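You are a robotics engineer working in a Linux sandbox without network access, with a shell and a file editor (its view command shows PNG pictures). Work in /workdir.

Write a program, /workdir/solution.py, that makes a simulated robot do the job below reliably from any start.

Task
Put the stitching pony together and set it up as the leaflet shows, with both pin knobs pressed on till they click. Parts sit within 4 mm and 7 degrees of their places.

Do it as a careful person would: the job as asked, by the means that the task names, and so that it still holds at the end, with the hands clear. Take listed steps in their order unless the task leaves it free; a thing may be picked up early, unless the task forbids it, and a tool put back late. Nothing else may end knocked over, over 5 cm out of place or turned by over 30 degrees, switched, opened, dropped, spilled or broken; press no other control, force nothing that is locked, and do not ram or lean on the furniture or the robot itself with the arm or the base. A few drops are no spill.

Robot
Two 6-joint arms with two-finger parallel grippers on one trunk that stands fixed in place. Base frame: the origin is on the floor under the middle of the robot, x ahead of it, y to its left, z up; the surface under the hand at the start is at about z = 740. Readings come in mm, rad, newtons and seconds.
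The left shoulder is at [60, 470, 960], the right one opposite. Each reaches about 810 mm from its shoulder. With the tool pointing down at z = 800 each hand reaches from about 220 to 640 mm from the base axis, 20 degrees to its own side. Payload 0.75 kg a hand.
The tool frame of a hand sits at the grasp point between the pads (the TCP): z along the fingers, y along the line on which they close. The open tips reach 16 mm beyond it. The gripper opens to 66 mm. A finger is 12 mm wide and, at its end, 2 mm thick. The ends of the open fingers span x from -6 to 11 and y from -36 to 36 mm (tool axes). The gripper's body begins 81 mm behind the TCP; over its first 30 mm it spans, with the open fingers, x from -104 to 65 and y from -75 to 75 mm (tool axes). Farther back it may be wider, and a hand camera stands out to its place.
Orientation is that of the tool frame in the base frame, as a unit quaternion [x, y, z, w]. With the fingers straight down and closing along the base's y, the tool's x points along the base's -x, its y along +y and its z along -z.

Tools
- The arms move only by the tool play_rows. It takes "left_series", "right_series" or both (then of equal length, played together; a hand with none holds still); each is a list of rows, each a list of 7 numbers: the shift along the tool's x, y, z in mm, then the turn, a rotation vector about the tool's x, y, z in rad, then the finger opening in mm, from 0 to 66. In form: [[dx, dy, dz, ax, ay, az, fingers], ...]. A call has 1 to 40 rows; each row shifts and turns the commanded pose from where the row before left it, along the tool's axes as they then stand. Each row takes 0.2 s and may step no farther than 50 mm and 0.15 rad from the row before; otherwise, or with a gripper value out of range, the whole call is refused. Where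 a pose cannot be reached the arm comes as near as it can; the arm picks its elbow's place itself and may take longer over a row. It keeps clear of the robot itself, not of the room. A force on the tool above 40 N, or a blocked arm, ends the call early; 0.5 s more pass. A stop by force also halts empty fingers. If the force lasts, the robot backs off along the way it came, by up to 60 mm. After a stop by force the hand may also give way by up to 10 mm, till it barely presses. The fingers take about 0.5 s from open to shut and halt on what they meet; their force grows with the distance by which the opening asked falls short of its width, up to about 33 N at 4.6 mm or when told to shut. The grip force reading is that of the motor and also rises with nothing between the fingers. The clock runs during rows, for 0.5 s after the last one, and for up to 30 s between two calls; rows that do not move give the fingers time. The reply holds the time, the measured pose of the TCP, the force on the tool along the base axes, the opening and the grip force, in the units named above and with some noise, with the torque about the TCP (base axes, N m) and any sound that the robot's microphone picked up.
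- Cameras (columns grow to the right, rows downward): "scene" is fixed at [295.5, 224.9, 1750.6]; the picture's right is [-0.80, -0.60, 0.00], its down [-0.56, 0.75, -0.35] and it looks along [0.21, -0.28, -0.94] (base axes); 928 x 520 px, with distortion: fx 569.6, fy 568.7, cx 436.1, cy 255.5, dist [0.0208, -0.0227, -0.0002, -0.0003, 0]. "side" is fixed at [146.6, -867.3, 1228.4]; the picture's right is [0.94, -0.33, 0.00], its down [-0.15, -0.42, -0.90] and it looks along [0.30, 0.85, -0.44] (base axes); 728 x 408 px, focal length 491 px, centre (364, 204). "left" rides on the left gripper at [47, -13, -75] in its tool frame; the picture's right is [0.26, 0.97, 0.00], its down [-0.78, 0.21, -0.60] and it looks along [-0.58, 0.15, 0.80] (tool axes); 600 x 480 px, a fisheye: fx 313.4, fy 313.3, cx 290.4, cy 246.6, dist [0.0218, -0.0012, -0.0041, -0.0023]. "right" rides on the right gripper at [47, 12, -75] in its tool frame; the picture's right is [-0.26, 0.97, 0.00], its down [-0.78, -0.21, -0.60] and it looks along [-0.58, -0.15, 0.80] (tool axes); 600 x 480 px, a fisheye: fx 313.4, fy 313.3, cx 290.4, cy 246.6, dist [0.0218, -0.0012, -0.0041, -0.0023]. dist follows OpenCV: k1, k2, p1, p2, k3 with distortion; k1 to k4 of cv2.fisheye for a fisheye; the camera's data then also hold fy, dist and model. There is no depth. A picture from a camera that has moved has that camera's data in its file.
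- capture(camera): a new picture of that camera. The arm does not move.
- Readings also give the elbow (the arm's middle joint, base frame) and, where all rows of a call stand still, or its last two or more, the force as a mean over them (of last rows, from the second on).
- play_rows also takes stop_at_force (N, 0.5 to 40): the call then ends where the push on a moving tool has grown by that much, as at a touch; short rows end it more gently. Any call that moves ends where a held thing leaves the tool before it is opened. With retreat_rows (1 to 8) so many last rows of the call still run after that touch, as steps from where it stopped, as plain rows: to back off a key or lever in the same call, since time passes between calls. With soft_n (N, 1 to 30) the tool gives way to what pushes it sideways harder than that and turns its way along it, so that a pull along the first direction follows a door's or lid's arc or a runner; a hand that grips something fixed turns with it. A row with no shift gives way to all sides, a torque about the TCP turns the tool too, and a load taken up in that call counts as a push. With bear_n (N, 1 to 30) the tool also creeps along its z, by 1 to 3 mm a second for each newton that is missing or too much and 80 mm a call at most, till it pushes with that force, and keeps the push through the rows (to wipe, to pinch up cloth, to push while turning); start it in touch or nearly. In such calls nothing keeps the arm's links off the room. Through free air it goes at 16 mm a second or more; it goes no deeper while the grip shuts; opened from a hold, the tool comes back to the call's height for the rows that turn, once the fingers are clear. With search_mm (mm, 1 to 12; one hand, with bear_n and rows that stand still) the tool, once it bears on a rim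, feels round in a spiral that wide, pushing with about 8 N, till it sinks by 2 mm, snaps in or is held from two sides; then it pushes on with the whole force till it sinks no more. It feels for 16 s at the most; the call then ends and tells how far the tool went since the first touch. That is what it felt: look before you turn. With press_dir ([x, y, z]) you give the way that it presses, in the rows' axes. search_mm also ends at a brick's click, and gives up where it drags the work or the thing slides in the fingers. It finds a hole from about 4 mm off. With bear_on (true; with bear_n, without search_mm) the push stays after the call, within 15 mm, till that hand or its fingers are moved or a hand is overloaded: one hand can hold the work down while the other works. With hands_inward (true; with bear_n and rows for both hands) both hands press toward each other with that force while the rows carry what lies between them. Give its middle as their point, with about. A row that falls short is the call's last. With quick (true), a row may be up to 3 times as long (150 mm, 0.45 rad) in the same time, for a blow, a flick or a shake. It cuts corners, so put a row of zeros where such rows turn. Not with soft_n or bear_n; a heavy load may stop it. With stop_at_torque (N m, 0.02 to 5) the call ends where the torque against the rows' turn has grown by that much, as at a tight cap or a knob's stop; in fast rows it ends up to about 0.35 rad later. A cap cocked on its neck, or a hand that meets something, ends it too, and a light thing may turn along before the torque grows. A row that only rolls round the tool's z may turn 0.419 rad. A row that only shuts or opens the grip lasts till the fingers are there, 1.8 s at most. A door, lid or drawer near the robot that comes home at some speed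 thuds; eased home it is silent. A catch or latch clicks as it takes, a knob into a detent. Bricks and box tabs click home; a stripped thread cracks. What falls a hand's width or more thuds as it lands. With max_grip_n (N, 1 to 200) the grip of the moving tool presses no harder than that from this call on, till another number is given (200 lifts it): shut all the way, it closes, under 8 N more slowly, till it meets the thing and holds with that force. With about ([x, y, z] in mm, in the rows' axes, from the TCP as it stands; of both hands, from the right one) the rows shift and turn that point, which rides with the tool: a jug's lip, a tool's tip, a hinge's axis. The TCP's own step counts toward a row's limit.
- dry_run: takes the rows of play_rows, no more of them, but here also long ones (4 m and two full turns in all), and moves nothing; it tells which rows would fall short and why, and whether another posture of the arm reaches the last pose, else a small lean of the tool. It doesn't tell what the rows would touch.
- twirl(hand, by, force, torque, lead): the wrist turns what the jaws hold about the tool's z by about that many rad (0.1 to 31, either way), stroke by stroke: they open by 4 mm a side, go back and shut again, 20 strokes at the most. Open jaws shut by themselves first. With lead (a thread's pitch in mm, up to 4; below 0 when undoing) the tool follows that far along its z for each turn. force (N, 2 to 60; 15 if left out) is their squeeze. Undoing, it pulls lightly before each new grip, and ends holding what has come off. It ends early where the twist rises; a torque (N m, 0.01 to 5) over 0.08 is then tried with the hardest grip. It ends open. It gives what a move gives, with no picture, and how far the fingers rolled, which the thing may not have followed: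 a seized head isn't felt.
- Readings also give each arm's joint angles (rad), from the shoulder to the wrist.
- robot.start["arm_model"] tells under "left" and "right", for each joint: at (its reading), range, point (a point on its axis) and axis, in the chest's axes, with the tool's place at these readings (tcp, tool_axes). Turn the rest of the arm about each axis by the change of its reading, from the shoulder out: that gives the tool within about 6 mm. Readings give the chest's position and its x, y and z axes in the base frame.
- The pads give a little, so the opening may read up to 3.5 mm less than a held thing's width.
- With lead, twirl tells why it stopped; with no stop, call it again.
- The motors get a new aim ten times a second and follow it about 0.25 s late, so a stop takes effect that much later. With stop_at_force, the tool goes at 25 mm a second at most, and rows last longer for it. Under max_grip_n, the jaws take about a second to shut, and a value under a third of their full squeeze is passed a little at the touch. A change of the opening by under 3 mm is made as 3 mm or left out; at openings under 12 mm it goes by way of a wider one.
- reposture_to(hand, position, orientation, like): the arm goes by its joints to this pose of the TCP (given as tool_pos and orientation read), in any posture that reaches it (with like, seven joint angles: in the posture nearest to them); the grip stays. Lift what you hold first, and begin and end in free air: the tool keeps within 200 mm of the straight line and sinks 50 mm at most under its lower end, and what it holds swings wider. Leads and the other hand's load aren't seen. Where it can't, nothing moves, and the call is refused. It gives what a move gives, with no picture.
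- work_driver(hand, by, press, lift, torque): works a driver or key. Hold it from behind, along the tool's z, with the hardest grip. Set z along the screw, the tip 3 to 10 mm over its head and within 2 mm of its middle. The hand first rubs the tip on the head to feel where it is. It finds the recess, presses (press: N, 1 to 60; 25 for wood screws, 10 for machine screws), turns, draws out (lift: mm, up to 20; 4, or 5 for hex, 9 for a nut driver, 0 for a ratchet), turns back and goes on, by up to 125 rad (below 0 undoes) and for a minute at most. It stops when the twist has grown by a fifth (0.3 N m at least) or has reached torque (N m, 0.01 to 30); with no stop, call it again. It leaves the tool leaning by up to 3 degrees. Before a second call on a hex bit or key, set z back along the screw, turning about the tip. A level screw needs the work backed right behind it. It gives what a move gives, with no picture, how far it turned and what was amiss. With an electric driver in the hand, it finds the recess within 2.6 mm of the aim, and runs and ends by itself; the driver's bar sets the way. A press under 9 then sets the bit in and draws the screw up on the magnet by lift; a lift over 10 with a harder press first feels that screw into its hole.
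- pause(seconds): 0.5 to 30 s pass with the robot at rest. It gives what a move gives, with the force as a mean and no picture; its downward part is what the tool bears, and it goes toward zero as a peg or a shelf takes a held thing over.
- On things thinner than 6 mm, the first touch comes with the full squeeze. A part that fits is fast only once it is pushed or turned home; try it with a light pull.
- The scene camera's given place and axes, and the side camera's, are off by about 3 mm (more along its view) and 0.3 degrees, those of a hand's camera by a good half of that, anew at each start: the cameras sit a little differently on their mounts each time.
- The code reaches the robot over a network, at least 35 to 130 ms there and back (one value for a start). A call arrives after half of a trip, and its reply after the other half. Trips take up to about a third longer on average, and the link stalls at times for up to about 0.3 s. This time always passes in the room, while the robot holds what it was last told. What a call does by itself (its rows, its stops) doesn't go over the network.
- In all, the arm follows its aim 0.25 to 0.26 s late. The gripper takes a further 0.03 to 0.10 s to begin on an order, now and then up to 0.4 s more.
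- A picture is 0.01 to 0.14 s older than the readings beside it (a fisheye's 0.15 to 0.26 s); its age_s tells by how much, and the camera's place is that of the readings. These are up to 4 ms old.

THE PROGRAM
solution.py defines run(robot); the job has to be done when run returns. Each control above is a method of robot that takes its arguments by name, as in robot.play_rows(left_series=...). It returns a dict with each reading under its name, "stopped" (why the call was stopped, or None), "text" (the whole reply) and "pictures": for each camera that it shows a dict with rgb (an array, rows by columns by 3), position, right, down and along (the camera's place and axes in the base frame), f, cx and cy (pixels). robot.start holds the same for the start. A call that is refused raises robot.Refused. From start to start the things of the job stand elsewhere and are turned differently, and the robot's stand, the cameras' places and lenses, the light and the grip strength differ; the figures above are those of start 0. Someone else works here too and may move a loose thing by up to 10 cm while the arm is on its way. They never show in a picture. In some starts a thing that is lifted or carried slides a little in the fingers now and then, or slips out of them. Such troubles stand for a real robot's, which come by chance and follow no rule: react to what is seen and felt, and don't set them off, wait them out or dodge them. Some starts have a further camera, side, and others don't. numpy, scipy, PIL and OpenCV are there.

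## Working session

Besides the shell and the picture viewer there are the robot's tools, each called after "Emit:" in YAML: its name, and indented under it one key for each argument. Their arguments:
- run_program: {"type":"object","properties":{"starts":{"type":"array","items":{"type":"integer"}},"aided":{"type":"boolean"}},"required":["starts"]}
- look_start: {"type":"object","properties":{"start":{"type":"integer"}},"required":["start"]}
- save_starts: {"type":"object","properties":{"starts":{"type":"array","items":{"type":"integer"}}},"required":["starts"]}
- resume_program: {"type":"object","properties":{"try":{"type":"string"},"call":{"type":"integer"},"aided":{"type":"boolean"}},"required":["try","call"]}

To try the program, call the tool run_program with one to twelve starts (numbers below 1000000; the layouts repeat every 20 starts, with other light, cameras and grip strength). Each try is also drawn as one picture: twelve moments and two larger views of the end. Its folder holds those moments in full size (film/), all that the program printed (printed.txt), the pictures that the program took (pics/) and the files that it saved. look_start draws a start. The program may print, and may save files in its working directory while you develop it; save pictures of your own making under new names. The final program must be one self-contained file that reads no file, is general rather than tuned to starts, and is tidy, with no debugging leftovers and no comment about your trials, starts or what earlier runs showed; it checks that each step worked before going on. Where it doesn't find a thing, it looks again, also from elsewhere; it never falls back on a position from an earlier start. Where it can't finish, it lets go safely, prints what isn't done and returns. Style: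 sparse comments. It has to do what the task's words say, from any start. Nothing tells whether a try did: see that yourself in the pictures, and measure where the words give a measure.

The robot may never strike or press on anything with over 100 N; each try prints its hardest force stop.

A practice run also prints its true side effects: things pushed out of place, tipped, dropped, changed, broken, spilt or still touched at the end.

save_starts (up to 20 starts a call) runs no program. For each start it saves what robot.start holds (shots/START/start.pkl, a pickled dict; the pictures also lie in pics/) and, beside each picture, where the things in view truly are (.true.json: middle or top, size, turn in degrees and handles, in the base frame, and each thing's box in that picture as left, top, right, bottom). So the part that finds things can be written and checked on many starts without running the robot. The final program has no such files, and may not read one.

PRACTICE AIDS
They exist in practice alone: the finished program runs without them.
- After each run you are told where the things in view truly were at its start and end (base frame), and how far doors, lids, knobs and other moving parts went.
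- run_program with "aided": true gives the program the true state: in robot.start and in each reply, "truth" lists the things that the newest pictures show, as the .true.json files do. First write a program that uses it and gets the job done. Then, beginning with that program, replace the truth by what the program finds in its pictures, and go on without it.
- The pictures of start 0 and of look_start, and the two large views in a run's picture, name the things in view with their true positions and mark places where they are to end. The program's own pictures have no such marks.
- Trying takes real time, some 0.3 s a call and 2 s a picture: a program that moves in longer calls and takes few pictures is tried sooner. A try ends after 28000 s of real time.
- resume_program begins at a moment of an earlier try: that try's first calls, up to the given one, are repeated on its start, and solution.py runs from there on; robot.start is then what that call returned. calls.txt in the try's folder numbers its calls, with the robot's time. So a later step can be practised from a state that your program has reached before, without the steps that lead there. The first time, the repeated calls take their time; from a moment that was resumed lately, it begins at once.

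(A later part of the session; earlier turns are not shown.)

```bash
cd /workdir; cat src/l_handle.py
```

```text
# ---------------------------------------------------------------- handling the parts

def foremost(thing, way):
    """The middle of the end of a thing that points along way."""
    own, P = way @ thing.pose[:3, :3], thing.shape.skin
    reach = P @ (own.round() if np.abs(own).max() > .97 else own)
    return apply(thing.pose, P[reach > reach.max() - 1.2].mean(0))


def has_moved(thing, T, shift=4., turn=6.):
    distance, turned = thing.kind.apart(T, thing.T)
    return distance > shift or turned > turn * DEG


class Worker(Watcher):
    def __init__(self, robot):
        super().__init__(robot)
        self.steps = leaflet_steps(self.scene.base)
        self.seats = [seat for step in self.steps for seat in step]

    def fetch(self, thing, hop):
        """Picks a thing up, unless a close look shows that it needs another plan."""
        arm, planned = self.arms[hop.hand], thing.T
        grasp = inv(thing.pose) @ hop.start.T @ hop.grasp

        def tool(back):
            return thing.pose @ grasp @ pose(-EZ * back)
        if not self.confirm(thing, arm, near=arm.posture(tool(BACK_OFF))) or has_moved(thing, planned, 3, 4):
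            return
        arm.opening = hop.opening
        thing.shunned.append(grasp)
        self.reach(arm, tool(BACK_OFF))
        shot = self.shoot(arm.hand)
        if thing not in self.look(arm.hand, [self.scene.base, thing], shot) and self.scene.presence(shot, thing) < .4:
            thing.lose()
        if not thing.found or has_moved(thing, planned, 6, 8):
            del thing.shunned[-1:]
            return
        arm.glide(tool(22))
        self.look(arm.hand, [thing])
        arm.settle(tool(20), within=1.5, axis=arm.tool[:3, 2], tries=4)
        arm.glide(tool(0))
        arm.settle(tool(0), within=1.2, tries=3)
        self.look(arm.hand, [thing])
        self.take_hold(arm, thing, hop)
        self.look(arm.hand, [thing])
        if thing is self.scene.base:
            arm.glide(shifted(arm.tool, hop.start.way), 6, still=1)
        elif not self.draw(arm, hop.start.way) and hop.start.seat:
            return self.lodge(arm, hop.start, [arm.hand])
        self.look(arm.hand, [thing])
        note('  lifted', arm.limb.width, between(grasp, inv(thing.T)) * np.repeat([1, 1 / DEG], 3))

    def take_hold(self, arm, thing, hop):
        """Shuts the fingers on a thing, which lines up between them."""
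        arm.grip(0.)
        note('  gripped', arm.limb.width, hop.width)
        if abs(arm.limb.width + 1 - hop.width) > 4.5:
            raise Trouble('missed the %s' % thing.kind.name)
        arm.held, arm.hold, arm.goal, thing.searches, thing.doubted = thing, arm.limb.width, hop.end, 0, False
        self.clicked = False
        middle, axis = apply(hop.grasp, PAD), hop.grasp[:3, 1]
        across = arm.tool[:3, 1] @ thing.pose[:3, :3]
        spin_to = np.arctan2(across[1], across[0]) - np.arctan2(axis[1], axis[0]) if thing.kind.turned else 0
        thing.attach(arm.limb.tool, pose(R=rz(spin_to)))
        thing.loosen(spread_of(thing.T, (.8, 3, .8), (4, 2, 4), middle))
        R = turn_onto(thing.T[:3, :3] @ axis, EY) @ thing.T[:3, :3]
        X = pose(apply(thing.T, middle) * [1, 0, 1] - R @ middle, R)
        self.scene.correct(thing, arm.limb.tool, X, np.linalg.inv(spread_of(X, (1e3, .3, 1e3), (1, 1e3, 1), middle)))

    def draw(self, arm, shift):
        """Draws the held thing free; False, and back where it was, if it sticks."""
        start = arm.tool
        for T in (shifted(start, unit(shift) * min(14, norm(shift))), shifted(start, shift)):
            arm.glide(T, 6, still=1)
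            note('  draw', arm.miss(T, TIP) @ unit(shift))
            if arm.miss(T, TIP) @ unit(shift) < -6:
                arm.glide(start, 4)
                return False
        return True

    def deliver(self, arm):
        """Takes what a hand holds to its goal or, if it can't, to a free place."""
        thing, goal = arm.held, arm.goal
        if thing is self.scene.base:
            return self.leave(arm, arm.hold + 9)
        station = goal and goal.held_as(inv(thing.T), arm.hold, arm.hand) or self.refuge(arm)
        note('  deliver', thing.kind.name, 'seat' if station.seat else 'relay', station.T[:3, 3], station.T[2, :3])
        thing.attach(thing.parent, inv(station.twin(HANDS.index(arm.hand), 0)))
        arm.goal, grip = None, thing.T
        for extra in (30, 0):
            T = shifted(station.T, station.way + extra * unit(station.way)) @ inv(thing.T)
            if not extra:
                self.reach(arm, T)
            elif slack(arm.posture(T)) < 0 or station.room.arm_gap(arm.limb, arm.posture(T)[None], arm.hold, 8)[0] < 5:
                continue
            else:
                self.go(arm, arm.posture(T))
            self.look(arm.hand, [self.scene.base, thing])
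            if has_moved(thing, grip, 5, 6):
                arm.goal = goal
                return
        self.insert(arm, station) if station.seat else self.set_down(arm, station)
        if goal and not arm.held:
            del thing.shunned[-1:]

    def refuge(self, arm):
        thing, room = arm.held, Room(self.scene, [arm.held])
        Ts, charges = free_places(self.scene, thing.kind, room, np.array(thing.kind.rests))
        charges += np.maximum(norm((Ts[:, :3, 3] - arm.limb.origin)[:, :2]) - 540, 0) / 15
        charges += norm(Ts[:, :3, 3] - thing.middle) / 150 + 10 * (thing.kind.turned & (np.abs(Ts[:, 2, 2]) < .99))
        grasp = Grasps([inv(thing.T)], [arm.hold], [0.])
        for k in np.argsort(charges)[:1200]:
            station = Station(self.scene, thing.kind, Ts[k], room, grasps=grasp).held_as(grasp.T[0], arm.hold, arm.hand)
            if station and station.cost.min() < 4 + 3 * RNG.exponential():
                return station
        raise Trouble('no place to put the %s down' % thing.kind.name)

    def feed(self, arm, tool, point, out, steps, firm):
        """Moves the tool in through the steps, until something holds it back by more than firm (mm)."""
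        for s in steps:
            arm.glide(tool(s), 3)
            note('  feed', s, arm.miss(tool(s), point), arm.force)
            if arm.miss(tool(s), point) @ out > firm:
                break

    def let_go(self, arm, opening):
        thing = arm.held
        arm.follow(np.array([arm.q]))
        arm.held = None
        thing.attach(thing.seat and self.scene.base)
        arm.grip(opening)
        arm.glide(arm.tool @ pose(-EZ * BACK_OFF), still=1)

    def set_down(self, arm, station):
        thing = arm.held

        def tool(s):
            return shifted(station.T, EZ * s) @ inv(thing.T)
        arm.glide(tool(5))
        point = apply(inv(arm.tool), foremost(thing, -EZ))
        self.feed(arm, tool, point, EZ, [1, -2.5, -5, -8], 3)
        note('  down', between(station.T, thing.pose) * np.repeat([1, 1 / DEG], 3))
        self.leave(arm, station.opening[0])

    def leave(self, arm, opening):
        """Lets go of a thing on the table, and sees how it has come to rest."""
        thing = arm.held
        self.let_go(arm, opening)
        rest = resting(thing.kind, thing.pose, 30, 30)
        thing.put(thing.pose if rest is None else rest, None, 2.5, 3)
        if thing not in self.look(arm.hand, [thing]):
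            self.confirm(thing, arm)

    def insert(self, arm, station):
        """Feeds the held part into its seat under the eyes of both hands, and lets it go there."""
        thing, seat, other = arm.held, station.seat, self.other(arm)
        things, out = self.beside(seat) + [thing], seat.outward

        def tool(s):
            return shifted(seat.place(s), offset) @ inv(thing.T)

        def look():
            self.watch(cameras, things)
            return seat.gauge(thing.pose)
        offset, grip, firm, self.clicked = np.zeros(3), thing.T, 5, False
        P = apply(thing.pose, thing.shape.skin)
        lead = P[P @ out < (P @ out).min() + 25]
        lead = lead[::1 + len(lead) // 16]
        sweep = [solid for T in (tool(seat.travel), tool(station.short), tool(station.short) @ pose(-EZ * BACK_OFF))
                 for solid in arm.limb.solids(q=arm.posture(T))]
        sight = unit(lead.mean(0) - arm.limb.camera.pose[:3, 3])
        cameras = [other.hand] * self.peer(other, np.vstack([lead, lead - 14 * out]), things, sweep, across=sight) + [arm.hand]
        left, aside, _ = look()
        try:
            for attempt in range(7):
                point = apply(inv(arm.tool), foremost(thing, -out))
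                if not self.clicked and (left > seat.travel - 3.5 or aside > 5):
                    arm.glide(tool(seat.travel + 6), 4)
                    if has_moved(thing, grip, 8, 9):
                        arm.goal = station
                        return
                    offset = np.cross(out, np.cross(out, RNG.normal(size=3)))
                    offset = unit(offset) * min(max(attempt - 1, 0), 2)
                    look()
                    note('  doubt', np.sqrt(np.diag(thing.doubt(seat.guide))) * np.repeat([1, 1 / DEG], 3))
                    arm.settle(tool(seat.travel + 2.5), point, .7, out)
                    steps = np.r_[seat.travel - np.array([1, 4.5, 8]), np.arange(seat.travel - 15, station.short, -8)]
                elif left > station.short + 1.5 and firm < 12 and seat.clicked:
                    steps, firm = np.arange(left - 4, station.short - 8, -5), firm + 4
                else:
                    break
                self.feed(arm, tool, point, out, np.r_[steps, station.short - 2.5][np.r_[steps > station.short - 9, True]], firm)
                self.jolt(seat)
                left, aside, tilt = look()
                note('  gauge', left, aside, tilt / DEG)
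            else:
                raise Trouble('the %s does not go in' % thing.kind.name)
            if not seat.clicked:
                self.press_on(arm, seat, tool(0), point, out)
                left, aside, _ = look()
        except Trouble:
            if not arm.holds() or not self.clicked and self.draw(arm, tool(seat.travel + 10)[:3, 3] - arm.tool[:3, 3]):
                raise
        self.lodge(arm, station, cameras)

    def beside(self, seat):
        """The things that bear on a seat."""
        hosted = [other.thing for other in self.seats if other.thing and other is not seat and seat.host in (other, other.host or 0)]
        return [seat.holder] + hosted

    def jolt(self, seat):
        """Allows for the things round a seat having given way to a push."""
        for thing in self.beside(seat)[1:]:
            thing.loosen(spread_of(thing.T, .3 + 2 * np.abs(thing.seat.out * [1, 1, 0]), .6, thing.shape.middle))

    def lodge(self, arm, station, cameras):
        """Lets go of a part in its seat, and sees how it sits."""
        thing, seat = arm.held, station.seat
        drop = abs(seat.gauge(thing.pose)[0] * seat.out[2])
        if seat.holder is self.scene.base:
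            seat.thing, thing.seat, seat.clicked = thing, seat, seat.clicked or self.clicked
        if seat.kind is WASHER:
            seat.host.snug = False
        self.let_go(arm, min(arm.hold + 1 + 2 * station.spare, OPEN))
        thing.forget(spread_of(thing.T, 1.2 + .6 * drop * np.abs(seat.out), 2, thing.shape.middle))
        seen = self.watch(cameras, self.beside(seat) + [thing])
        note('  SEATED', thing.kind.name, thing in seen, np.array(seat.gauge(thing.pose)) * [1, 1, 1 / DEG], between(seat.T, thing.T) * np.repeat([1, 1 / DEG], 3))
        if thing not in seen:
            self.confirm(thing)

    def press_on(self, arm, seat, T, point, out):
        """Presses ever harder until the catch clicks."""
        for force in range(6, 36, 4):
            if not self.clicked:
                arm.press(T, point, -out * force)
                note('  press', force, arm.miss(T, point), arm.force)
        seat.clicked = self.clicked
        arm.press(arm.tool, point, -out)

    def touch(self, arm, thing, T, way, opening, gap):
        """Brings the fingers to a gap short of a thing; gives the pose in which they meet it."""
        touch = inv(thing.pose) @ T
        self.park(self.other(arm))
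        arm.opening, self.clicked = opening, False
        self.reach(arm, shifted(T, -gap * way))
        self.look(arm.hand, [self.scene.base, thing])
        return thing.pose @ touch

    def shove(self, seat):
        """Pushes a part home with the fingertips."""
        thing, out = seat.thing, seat.outward
        left, room = max(seat.gauge(thing.pose)[0], 0), Room(self.scene, [thing])
        T, cost, arm = min(((*touches(thing, room, arm.limb, foremost(thing, out), -out, seat.straddle, left), arm)
                            for arm in self.arms.values()), key=lambda option: option[1])
        seat.snug = True
        if np.isinf(cost):
            raise Trouble('no way to push the %s home' % thing.kind.name)
        note('  SHOVE', arm.hand, left, cost, T[:3, 2])
        T, point = self.touch(arm, thing, T, -out, seat.straddle, 16), tip_corner(-out @ T[:3, :3])

        def tool(s):
            return shifted(T, out * (s - left))
        arm.settle(tool(left + 5), point, 1., out)
        self.feed(arm, tool, point, out, np.r_[np.arange(left, 0, -7), -2, -5, -9], 5 + 7 * out[2])
        if not seat.clicked:
            self.press_on(arm, seat, tool(0), point, out)
        went = np.clip(-arm.miss(T, point) @ out, 0, left)
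        thing.T = shifted(thing.T, -seat.out * went)
        thing.loosen(spread_of(thing.T, 1 + 2 * np.abs(seat.out), 1.5, thing.shape.middle))
        arm.glide(tool(left - went + 20), still=1)
        self.look(arm.hand, [self.scene.base, thing])
        note('  SHOVED', np.array(seat.gauge(thing.pose)) * [1, 1, 1 / DEG])
        for other in self.seats:
            if other.host is seat and other.thing:
                other.thing.loosen(spread_of(other.thing.T, 1 + 3 * np.abs(other.out), 2, other.thing.shape.middle))
                self.examine(other.thing)

    def nudge(self, arm, thing, T, shift, end):
        """Pushes or hooks a thing over the table with the side of the fingertips."""
        T = self.touch(arm, thing, T, unit(shift), NUDGE_OPENING, 7)
        arm.settle(shifted(T, -7 * unit(shift)), within=1.5, tries=2)
        arm.glide(shifted(T, shift), 5, still=1)
        note('  nudge', arm.miss(shifted(T, shift), TIP), arm.force)
        arm.glide(shifted(arm.tool, EZ * 30 - 5 * unit(shift)), still=1)
        thing.put(end, None, 6, 8)
        thing.searches, thing.shunned, thing.nudged = 0, [], thing.nudged + 1
        self.confirm(thing, arm)
        note('  NUDGED', thing.found, thing.middle - apply(end, thing.shape.middle), thing.kind.apart(end, thing.pose)[1] / DEG)

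    def recover(self):
        """Takes stock after a trouble, and draws the empty hands back."""
        for arm in self.arms.values():
            if arm.held and not arm.holds():
                arm.held.lose()
                arm.held = arm.goal = None
            if not arm.held and np.abs(arm.q - PARK[arm.hand]).max() > .1:
                if arm.limb.width > arm.opening + 4:
                    arm.grip(min(arm.limb.width + 10, OPEN))
                Ts = [arm.tool] + [shifted(arm.tool, 45 * unit(EZ * up - arm.tool[:3, 2])) for up in (0, 1, 9)]
                Q = arm.posture(np.array(Ts))
                k = np.argmax(self.room(arm).arm_gap(arm.limb, Q, arm.limb.width, 30) - 100 * (slack(Q) < -.04) - [5, 0, 3, 6])
                if k:
                    arm.glide(Ts[k], still=1)
```

```bash
cd /workdir; cat src/z_main.py; cat dev/wrap.py dev/build.py dev/L.sh dev/ed.py
```

```text
# ---------------------------------------------------------------- the job

class Job(Worker):
    def __init__(self, robot):
        super().__init__(robot)
        self.surveyed, self.inspected, self.current, self.vetted = False, False, None, {}
        self.base_stood, self.base_suits = None, False

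    def loose(self):
        return [thing for thing in self.scene.parts if thing.found and not thing.seat]

    def lying_on(self, thing):
        lifts = poses(np.outer([0, 6, 14, 28], EZ), np.tile(np.eye(3), (4, 1, 1))) @ thing.pose
        clear = {other: gaps(thing.shape, lifts, other.shape, other.pose, 1) for other in self.loose() if other is not thing}
        return [other for other, gap in clear.items() if gap.min() < min(gap[0], 0) - 2]

    def start_station(self, thing, room, grasps=None):
        way, within = EZ * 30, None
        for seat in self.seats:
            left, aside, tilt = seat.gauge(thing.pose)
            if seat.kind is thing.kind and not seat.thing and -5 < left < seat.travel and aside < 6 and tilt < 15 * DEG:
                way, within = seat.outward * (seat.travel + 10 - left), seat
        station = Station(self.scene, thing.kind, thing.pose, room, way, seat=within, grasps=grasps)
        for G in thing.shunned:
            D = inv(G) @ thing.kind.alike[:, None] @ station.grasps.T
            station.cost += 4 * np.exp(-(norm(D[..., :3, 3]) / 15) ** 2 - (3 - np.trace(D[..., :3, :3], axis1=2, axis2=3)) * 4)
        return station

    def seat_stations(self, kind, room):
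        return [seat_station(self.scene, seat, room, short, short and 3 + short / 15)
                for seat in self.seats if seat.kind is kind and not seat.thing for short in (0, *seat.shorts)]

    def before(self, kind, siblings=False):
        """The empty seats that are filled before the turn of a kind."""
        turn = next(k for k, step in enumerate(self.steps) if any(seat.kind is kind for seat in step))
        return [seat for step in self.steps[:turn + (siblings and len(self.steps[turn]) > 1)] for seat in step if not seat.thing]

    def future(self, thing, siblings=False, cleared=True):
        """The room as it will be when a thing's turn comes."""
        gone = [other for other in self.loose() if cleared and any(seat.kind is other.kind for seat in self.before(thing.kind))]
        return Room(self.scene, [thing] + gone, filled=self.before(thing.kind, siblings))

    def awkwardness(self, seat):
        room = Room(self.scene, self.loose(), filled=[other for other in self.before(seat.kind, True) if other is not seat])
        return min(seat_station(self.scene, seat, room, short).price() + short / 30 for short in (0, *seat.shorts))

    def bring_base(self):
        """Draws the empty base a little nearer if some of its seats are out of reach; False if it stays."""
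        base, stands, options = self.scene.base, self.scene.base.T, []
        marks = {seat: min(self.awkwardness(seat), 30) for seat in self.seats}
        note('  BASE', list(marks.values()))
        if max(marks.values()) < 12 or norm(base.middle - self.base_stood) > 15:
            return False
        room = Room(self.scene, [base])
        steps = 42 * spin(2, np.arange(12) * np.pi / 6)[:, :, 0]
        for step in (step for step in steps if keeps_clear(base, room, np.array([shifted(stands, step * t) for t in (.3, .6, 1.1)])).all()):
            base.T = shifted(stands, step)
            options.append((sum(min(self.awkwardness(seat), 30) - mark for seat, mark in marks.items() if mark > 4), step))
        base.T = stands
        note('  BASE', options)
        for gain, step in sorted(options, key=lambda option: option[0]):
            station = Station(self.scene, BASE_BY_MORTISES, stands, room, step, 4.)
            if gain < -4 and station.best():
                note('DRAG', step, gain)
                self.fetch(base, Hop(station, None, *station.best(), 0.))
                return True
        return False

    def plan(self, thing, direct=True):
        """Hops that take a thing to a seat; if not direct, the first ends where it can wait for its turn."""
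        start = self.start_station(thing, Room(self.scene, [thing]))
        goals = self.seat_stations(thing.kind, self.future(thing))
        if self.lying_on(thing) or not start.best():
            return None
        hops, relays = direct and chain(start, goals, most=1, ceiling=9), []
        for _ in range(3):
            if not hops or hops[0].cost > 25:
                relays += relay_stations(self.scene, thing.kind, self.future(thing, not direct, False))
                hops = chain(start, goals, relays, direct=direct)
        return hops

    def fill(self, seats):
        """Makes one move toward filling one of the seats."""
        things = [thing for thing in self.scene.parts if not thing.seat and any(seat.kind is thing.kind for seat in seats)]
        plans = [(self.plan(thing), thing) for thing in things if thing.found]
        hops, thing = min(plans, key=lambda plan: plan[0][0].cost if plan[0] else np.inf, default=(None, None))
        if hops:
            note('PLAN', thing.kind.name, [hop.hand for hop in hops], hops[0].cost, 'grasp', hops[0].grasp[:3, 3], hops[0].grasp[:3, 2], hops[0].width, hops[-1].end.short)
            return self.fetch(thing, hops[0])
        for thing in things:
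            if not thing.found:
                return self.find_again(thing)
        if not any(self.free(thing) for thing in things):
            raise Trouble('no way to place the %s' % things[0].kind.name)

    def prepare(self):
        """Makes one move toward getting within reach what would be out of it later; False if none is needed."""
        self.base_suits = self.base_suits or not self.bring_base()
        if not self.base_suits:
            return True
        for thing in self.loose():
            if thing in self.vetted and not has_moved(thing, self.vetted[thing], 10, 15):
                continue
            later = self.start_station(thing, self.future(thing, True)).price()
            if later > 6:
                now = self.start_station(thing, Room(self.scene, [thing])).price()
                note('  VET', thing.kind.name, thing.middle, now, later)
                if (np.isinf(later) or now < later - 2) and self.stage(thing):
                    return True
            self.vetted[thing] = thing.T
        return False

    def stage(self, thing, depth=2):
        """Makes one move toward putting a thing where it can wait for its turn; False if there is none."""
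        hops = self.plan(thing, direct=False)
        if not hops:
            return depth > 0 and self.free(thing, depth - 1)
        note('STAGE', thing.kind.name, [hop.hand for hop in hops], hops[0].cost, hops[0].end.T[:3, 3])
        self.fetch(thing, hops[0])
        return True

    def free(self, thing, depth=1):
        """Makes one move toward a thing becoming fit to be picked up; False if there is none."""
        if self.lying_on(thing):
            return any(self.stage(other, depth) for other in self.lying_on(thing))
        if self.start_station(thing, Room(self.scene, [thing])).price() < 4 or thing.nudged > 7:
            return False
        near = [other for other in self.loose() if other is not thing and norm(other.middle - thing.middle) < 260]
        for frail, bearable in ((False, 9), (True, 16)):
            def start(*gone):
                return self.start_station(thing, Room(self.scene, [thing, *gone]), all_grasps(thing.kind, frail))
            station = start()
            note('  FRAIL', thing.kind.name, frail, station.price())
            if frail and station.price() < bearable:
                thing.nudged += 1
                self.fetch(thing, Hop(station, None, *station.best(), 0.))
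                return True
            if start(*near).price() < min(bearable, station.price() - 1):
                near.sort(key=lambda other: (start(other).price(), norm(other.middle - thing.middle)))
                if any(self.stage(other, 0) for other in near[:2]):
                    return True
        return self.draw_near(thing)

    def draw_near(self, thing):
        """Pushes a thing to where it is easier to pick up; False if it can't."""
        if not self.confirm(thing):
            return True
        room, grasps = Room(self.scene, [thing]), (thing.kind.alike[:, None] @ all_grasps(thing.kind).T).reshape(-1, 4, 4)
        grasps, options = RNG.permutation(grasps[(thing.pose @ grasps)[:, 2, 2] < -.6])[:200], []
        for arm in self.arms.values():
            for T, shift, cost, end in zip(*nudges(thing, room, arm.limb)):
                remote = min(overreach(limb.origin, end @ grasps).min(initial=200) for limb in self.scene.limbs.values())
                options.append((max(remote, -40) / 6 + cost / 3 + norm(shift) / 80 + RNG.uniform(), arm, T, shift, end))
        options = sorted(options, key=lambda option: option[0])[:30]
        marks = [mark + min(Station(self.scene, thing.kind, end, room).price(), 12) / 2 for mark, *_, end in options]
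        if options:
            _, arm, T, shift, end = options[np.argmin(marks)]
            note('NUDGE', thing.kind.name, arm.hand, thing.middle, shift, T[:3, 2], T[2, 3], min(marks), apply(end, thing.shape.middle), thing.kind.apart(end, thing.pose)[1] / DEG)
            self.nudge(arm, thing, T, shift, end)
        return bool(options)

    def is_home(self, seat):
        left, aside, tilt = seat.gauge(seat.thing.pose)
        fussy = seat.mends < 2
        return seat.clicked and seat.snug and np.hypot(left, aside) < (2.5 if fussy else 3.8) and tilt < (4.5 if fussy else 6.5) * DEG

    def mend(self, seat):
        thing = seat.thing
        seat.mends += 1
        if seat.mends > 12:
            raise Trouble('the %s does not sit right' % thing.kind.name)
        if self.confirm(thing, views=2) and not self.is_home(seat):
            left, aside, tilt = seat.gauge(thing.pose)
            note('MEND', thing.kind.name, left, aside, tilt / DEG)
            held_fast = seat.kind is KNOB and seat.clicked or any(other.host is seat and other.thing for other in self.seats)
            if seat.kind is WEDGE and seat.mends % 4 == 1:
                seat.host.snug = False
            elif held_fast or aside < 4 and tilt < 14 * DEG and left < seat.travel and seat.mends % 4:
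                self.shove(seat)
            else:
                thing.unseat()

    def advance(self):
        """Makes one more move of the job; False when nothing is left."""
        if not self.surveyed:
            self.surveyed, self.base_stood = self.survey(), self.scene.base.middle
            return self.surveyed
        for arm in self.arms.values():
            if arm.held:
                self.deliver(arm)
                return True
        self.glance()
        for thing in self.scene.things:
            if not thing.found and not thing.searches:
                self.find_again(thing)
        for step in self.steps:
            for seat in step:
                if seat.thing and not self.is_home(seat):
                    self.current, self.inspected = seat, False
                    self.mend(seat) if seat.snug else self.shove(seat)
                    return True
            seats = [seat for seat in step if not seat.thing]
            if seats:
                self.current, self.inspected = seats[0], False
                if not self.prepare():
                    self.fill(seats)
                return True
        if not self.inspected:
            self.inspect()
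            self.inspected = True
            return True
        return False

    def inspect(self):
        """Looks the finished pony over from several sides."""
        base, seen = self.scene.base, set()
        for x, z in ((-128, 60), (-40, 80), (0, 160), (110, 50)):
            spot = apply(base.pose, (x, 0, z))
            arm = self.nearest(spot)[0]
            self.park(self.other(arm))
            if self.peer(arm, spot + grid((-15, 15), (-15, 15), 25), self.scene.parts):
                seen.update(self.look(arm.hand, [base] + [seat.thing for seat in self.seats]))
        for thing in self.scene.parts:
            note('FINAL', thing.kind.name, thing in seen, np.array(thing.seat.gauge(thing.pose)) * [1, 1, 1 / DEG])
            if thing not in seen:
                self.examine(thing)

    def work(self):
        shaken = False
        for _ in range(240):
            try:
                if shaken:
                    shaken = False
                    self.recover()
                if not self.advance():
                    break
            except Trouble as trouble:
                note('TROUBLE', trouble)
                shaken = True
                if self.current:
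                    self.current.troubles += 1
                    if self.current.troubles > 7:
                        break
        self.finish()

    def finish(self):
        try:
            self.recover()
            for arm in self.arms.values():
                if arm.held:
                    arm.goal = None
                    self.deliver(arm)
            self.park()
        except Trouble as trouble:
            print('Could not clear away:', trouble)
        undone = [seat.kind.name for seat in self.seats if not (seat.thing and self.is_home(seat))]
        print('Not done: ' + ', '.join(undone) if undone else 'The stitching pony is set up.')


def run(robot):
    Job(robot).work()
# ---- dev wrapper
import pickle as _pk, time as _time, json as _json, os as _os, traceback as _tb
np.set_printoptions(suppress=True, precision=2, linewidth=220, floatmode='fixed')
_S = dict(calls=0, pics=0, t=0.)
def _f(x):
    if isinstance(x, (float, np.floating)): return '%.2f' % x
    if isinstance(x, np.ndarray): return '[' + ' '.join('%.1f' % v for v in x.ravel()) + ']'
    if isinstance(x, (tuple, list)): return '(' + ' '.join(map(_f, x)) + ')'
    return str(x).replace('\n', '|')
_KINDS = {k: v for k, v in globals().items() if isinstance(v, Kind)}
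_FIX = {**_KINDS, **{k + '.shape': v.shape for k, v in _KINDS.items()}, 'PALM': PALM, 'UNK': UNKNOWN, 'UL': UPPER_LINK, 'FL': FORE_LINK, 'F1': FINGER_SHADOWS[1], 'F2': FINGER_SHADOWS[-1]}
_FIX.update({'class.' + k: v for k, v in list(globals().items()) if isinstance(v, type) and v.__module__ == Kind.__module__})
class _P(_pk.Pickler):
    ids = {id(v): k for k, v in _FIX.items()}
    def persistent_id(self, o): return 'robot' if isinstance(o, _Robot) else self.ids.get(id(o))
class _U(_pk.Unpickler):
    def persistent_load(self, k): return _S.get('robot') if k == 'robot' else _FIX[k]
def note(*a):
    if isinstance(a[0], np.ndarray): return
    if isinstance(a[0], Shot):
        s = a[0]; s.refresh()
        with open('shots.pkl', 'ab') as f: _P(f).dump(dict(n=s.number, call=_S['calls'], name=s.name, pose=s.pose, bodies=s.world.bodies(), blockers=s.blockers))
        return
    with open('log.txt', 'a') as f: f.write('%d/%d %s\n' % (_S['calls'], _S['pics'], ' '.join(map(_f, a))))
class _Robot:
    def __init__(self, r): self.r, self.start, self.Refused = r, r.start, r.Refused
    def __getattr__(self, name):
        def call(**k):
            _S['calls'] += 1
            out = getattr(self.r, name)(**k)
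            if name == 'capture':
                _S['pics'] += 1
                p = dict(out['pictures'][k['camera']]); ok, buf = cv2.imencode('.png', p.pop('rgb'), [cv2.IMWRITE_PNG_COMPRESSION, 1])
                _os.makedirs('my', exist_ok=True); _pk.dump((p, buf), open('my/%d.pkl' % _S['pics'], 'wb'))
            else:
                _S['t'] = out.get('t', _S['t'])
                odd = [l for l in out['text'].split('\n') if not l.startswith(('t:', 'left_', 'right_', 'chest', 'left joints', 'right joints', 'stopped'))]
                if odd or out['stopped']: note('  TEXT', out['stopped'], odd)
            return out
        return call
_shoot = Rig.shoot
def _shoot2(self, name):
    s = _shoot(self, name); s.number = _S['pics']; return s
Rig.shoot = _shoot2
_advance = Job.advance
def _advance2(self):
    if not any(a.held for a in self.arms.values()):
        with open('snap%d.pkl' % _S['calls'], 'wb') as f: _P(f).dump((self, {k: _S[k] for k in ('calls', 'pics')}))
    note('== advance', 'cpu', _time.process_time(), 't', _S['t'])
    if _S['calls'] > _CFG.get('calls', 3000): return False
    if _CFG.get('seats') is not None and sum(t.seat is not None for t in self.scene.parts) >= _CFG['seats']: return False
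    return _advance(self)
Job.advance = _advance2
_run = run
def run(robot):
    global _CFG, Job
    cv2.setNumThreads(1)
    _CFG = _json.load(open('/workdir/dev/cfg.json'))
    _S['robot'] = robot = _Robot(robot)
    if _CFG.get('resume'):
        job, st = _U(open(_CFG['resume'], 'rb')).load(); _S.update(st)
        job.take(robot.start); Job = lambda r: job
    import builtins; builtins.print = lambda *a: note('PRINT', *a)
    try: _run(robot)
    except Exception: note('CRASH', _tb.format_exc()[-1500:])
    note('== end', 'cpu', _time.process_time(), 't', _S['t'])
"""build.py [final] [key=value ...]"""
import glob,sys,json,re
def source(): return '\n\n'.join(open(f).read().rstrip('\n')+'\n' for f in sorted(glob.glob('/workdir/src/[a-z]_*.py')))
if __name__=='__main__':
    s=source()
    if 'final' in sys.argv: s=re.sub(r'(?m)^ *note\(.*\n','',s)
    else:
        s='import os; os.environ["OMP_NUM_THREADS"]=os.environ["OPENBLAS_NUM_THREADS"]="1"\n'+s+''.join(open('/workdir/dev/'+a[4:]).read() for a in sys.argv if a.startswith('exp='))+open('/workdir/dev/wrap.py').read()
        json.dump({k:(int(v) if v.isdigit() else v) for k,v in (a.split('=') for a in sys.argv[1:])},open('/workdir/dev/cfg.json','w'))
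    compile(s,'solution.py','exec'); open('/workdir/solution.py','w').write(s)
#!/bin/bash
# L.sh run : the main events of a log
grep -hE "PLAN|SEATED|TROUBLE|CRASH|MEND|MISSING|HINT|FOUND|TOUR|TEXT|PRINT|== end|FINAL|STAGE|NUDGE|FRAIL|SHOVE|VET|DRAG|BASE" /workdir/runs/$1/log.txt | cut -c1-${2:-170}
def sub(f,a,b,n=1):
    f='/workdir/src/'+f if not f.startswith('/') else f
    s=open(f).read(); assert s.count(a)>=1,(f,a); assert n==0 or s.count(a)==1,('many',f,a); open(f,'w').write(s.replace(a,b))
def cut(f,a,b,new):
    f='/workdir/src/'+f
    s=open(f).read(); i=s.index(a); j=s.index(b,i+1) if b else len(s); open(f,'w').write(s[:i]+new+s[j:])
```

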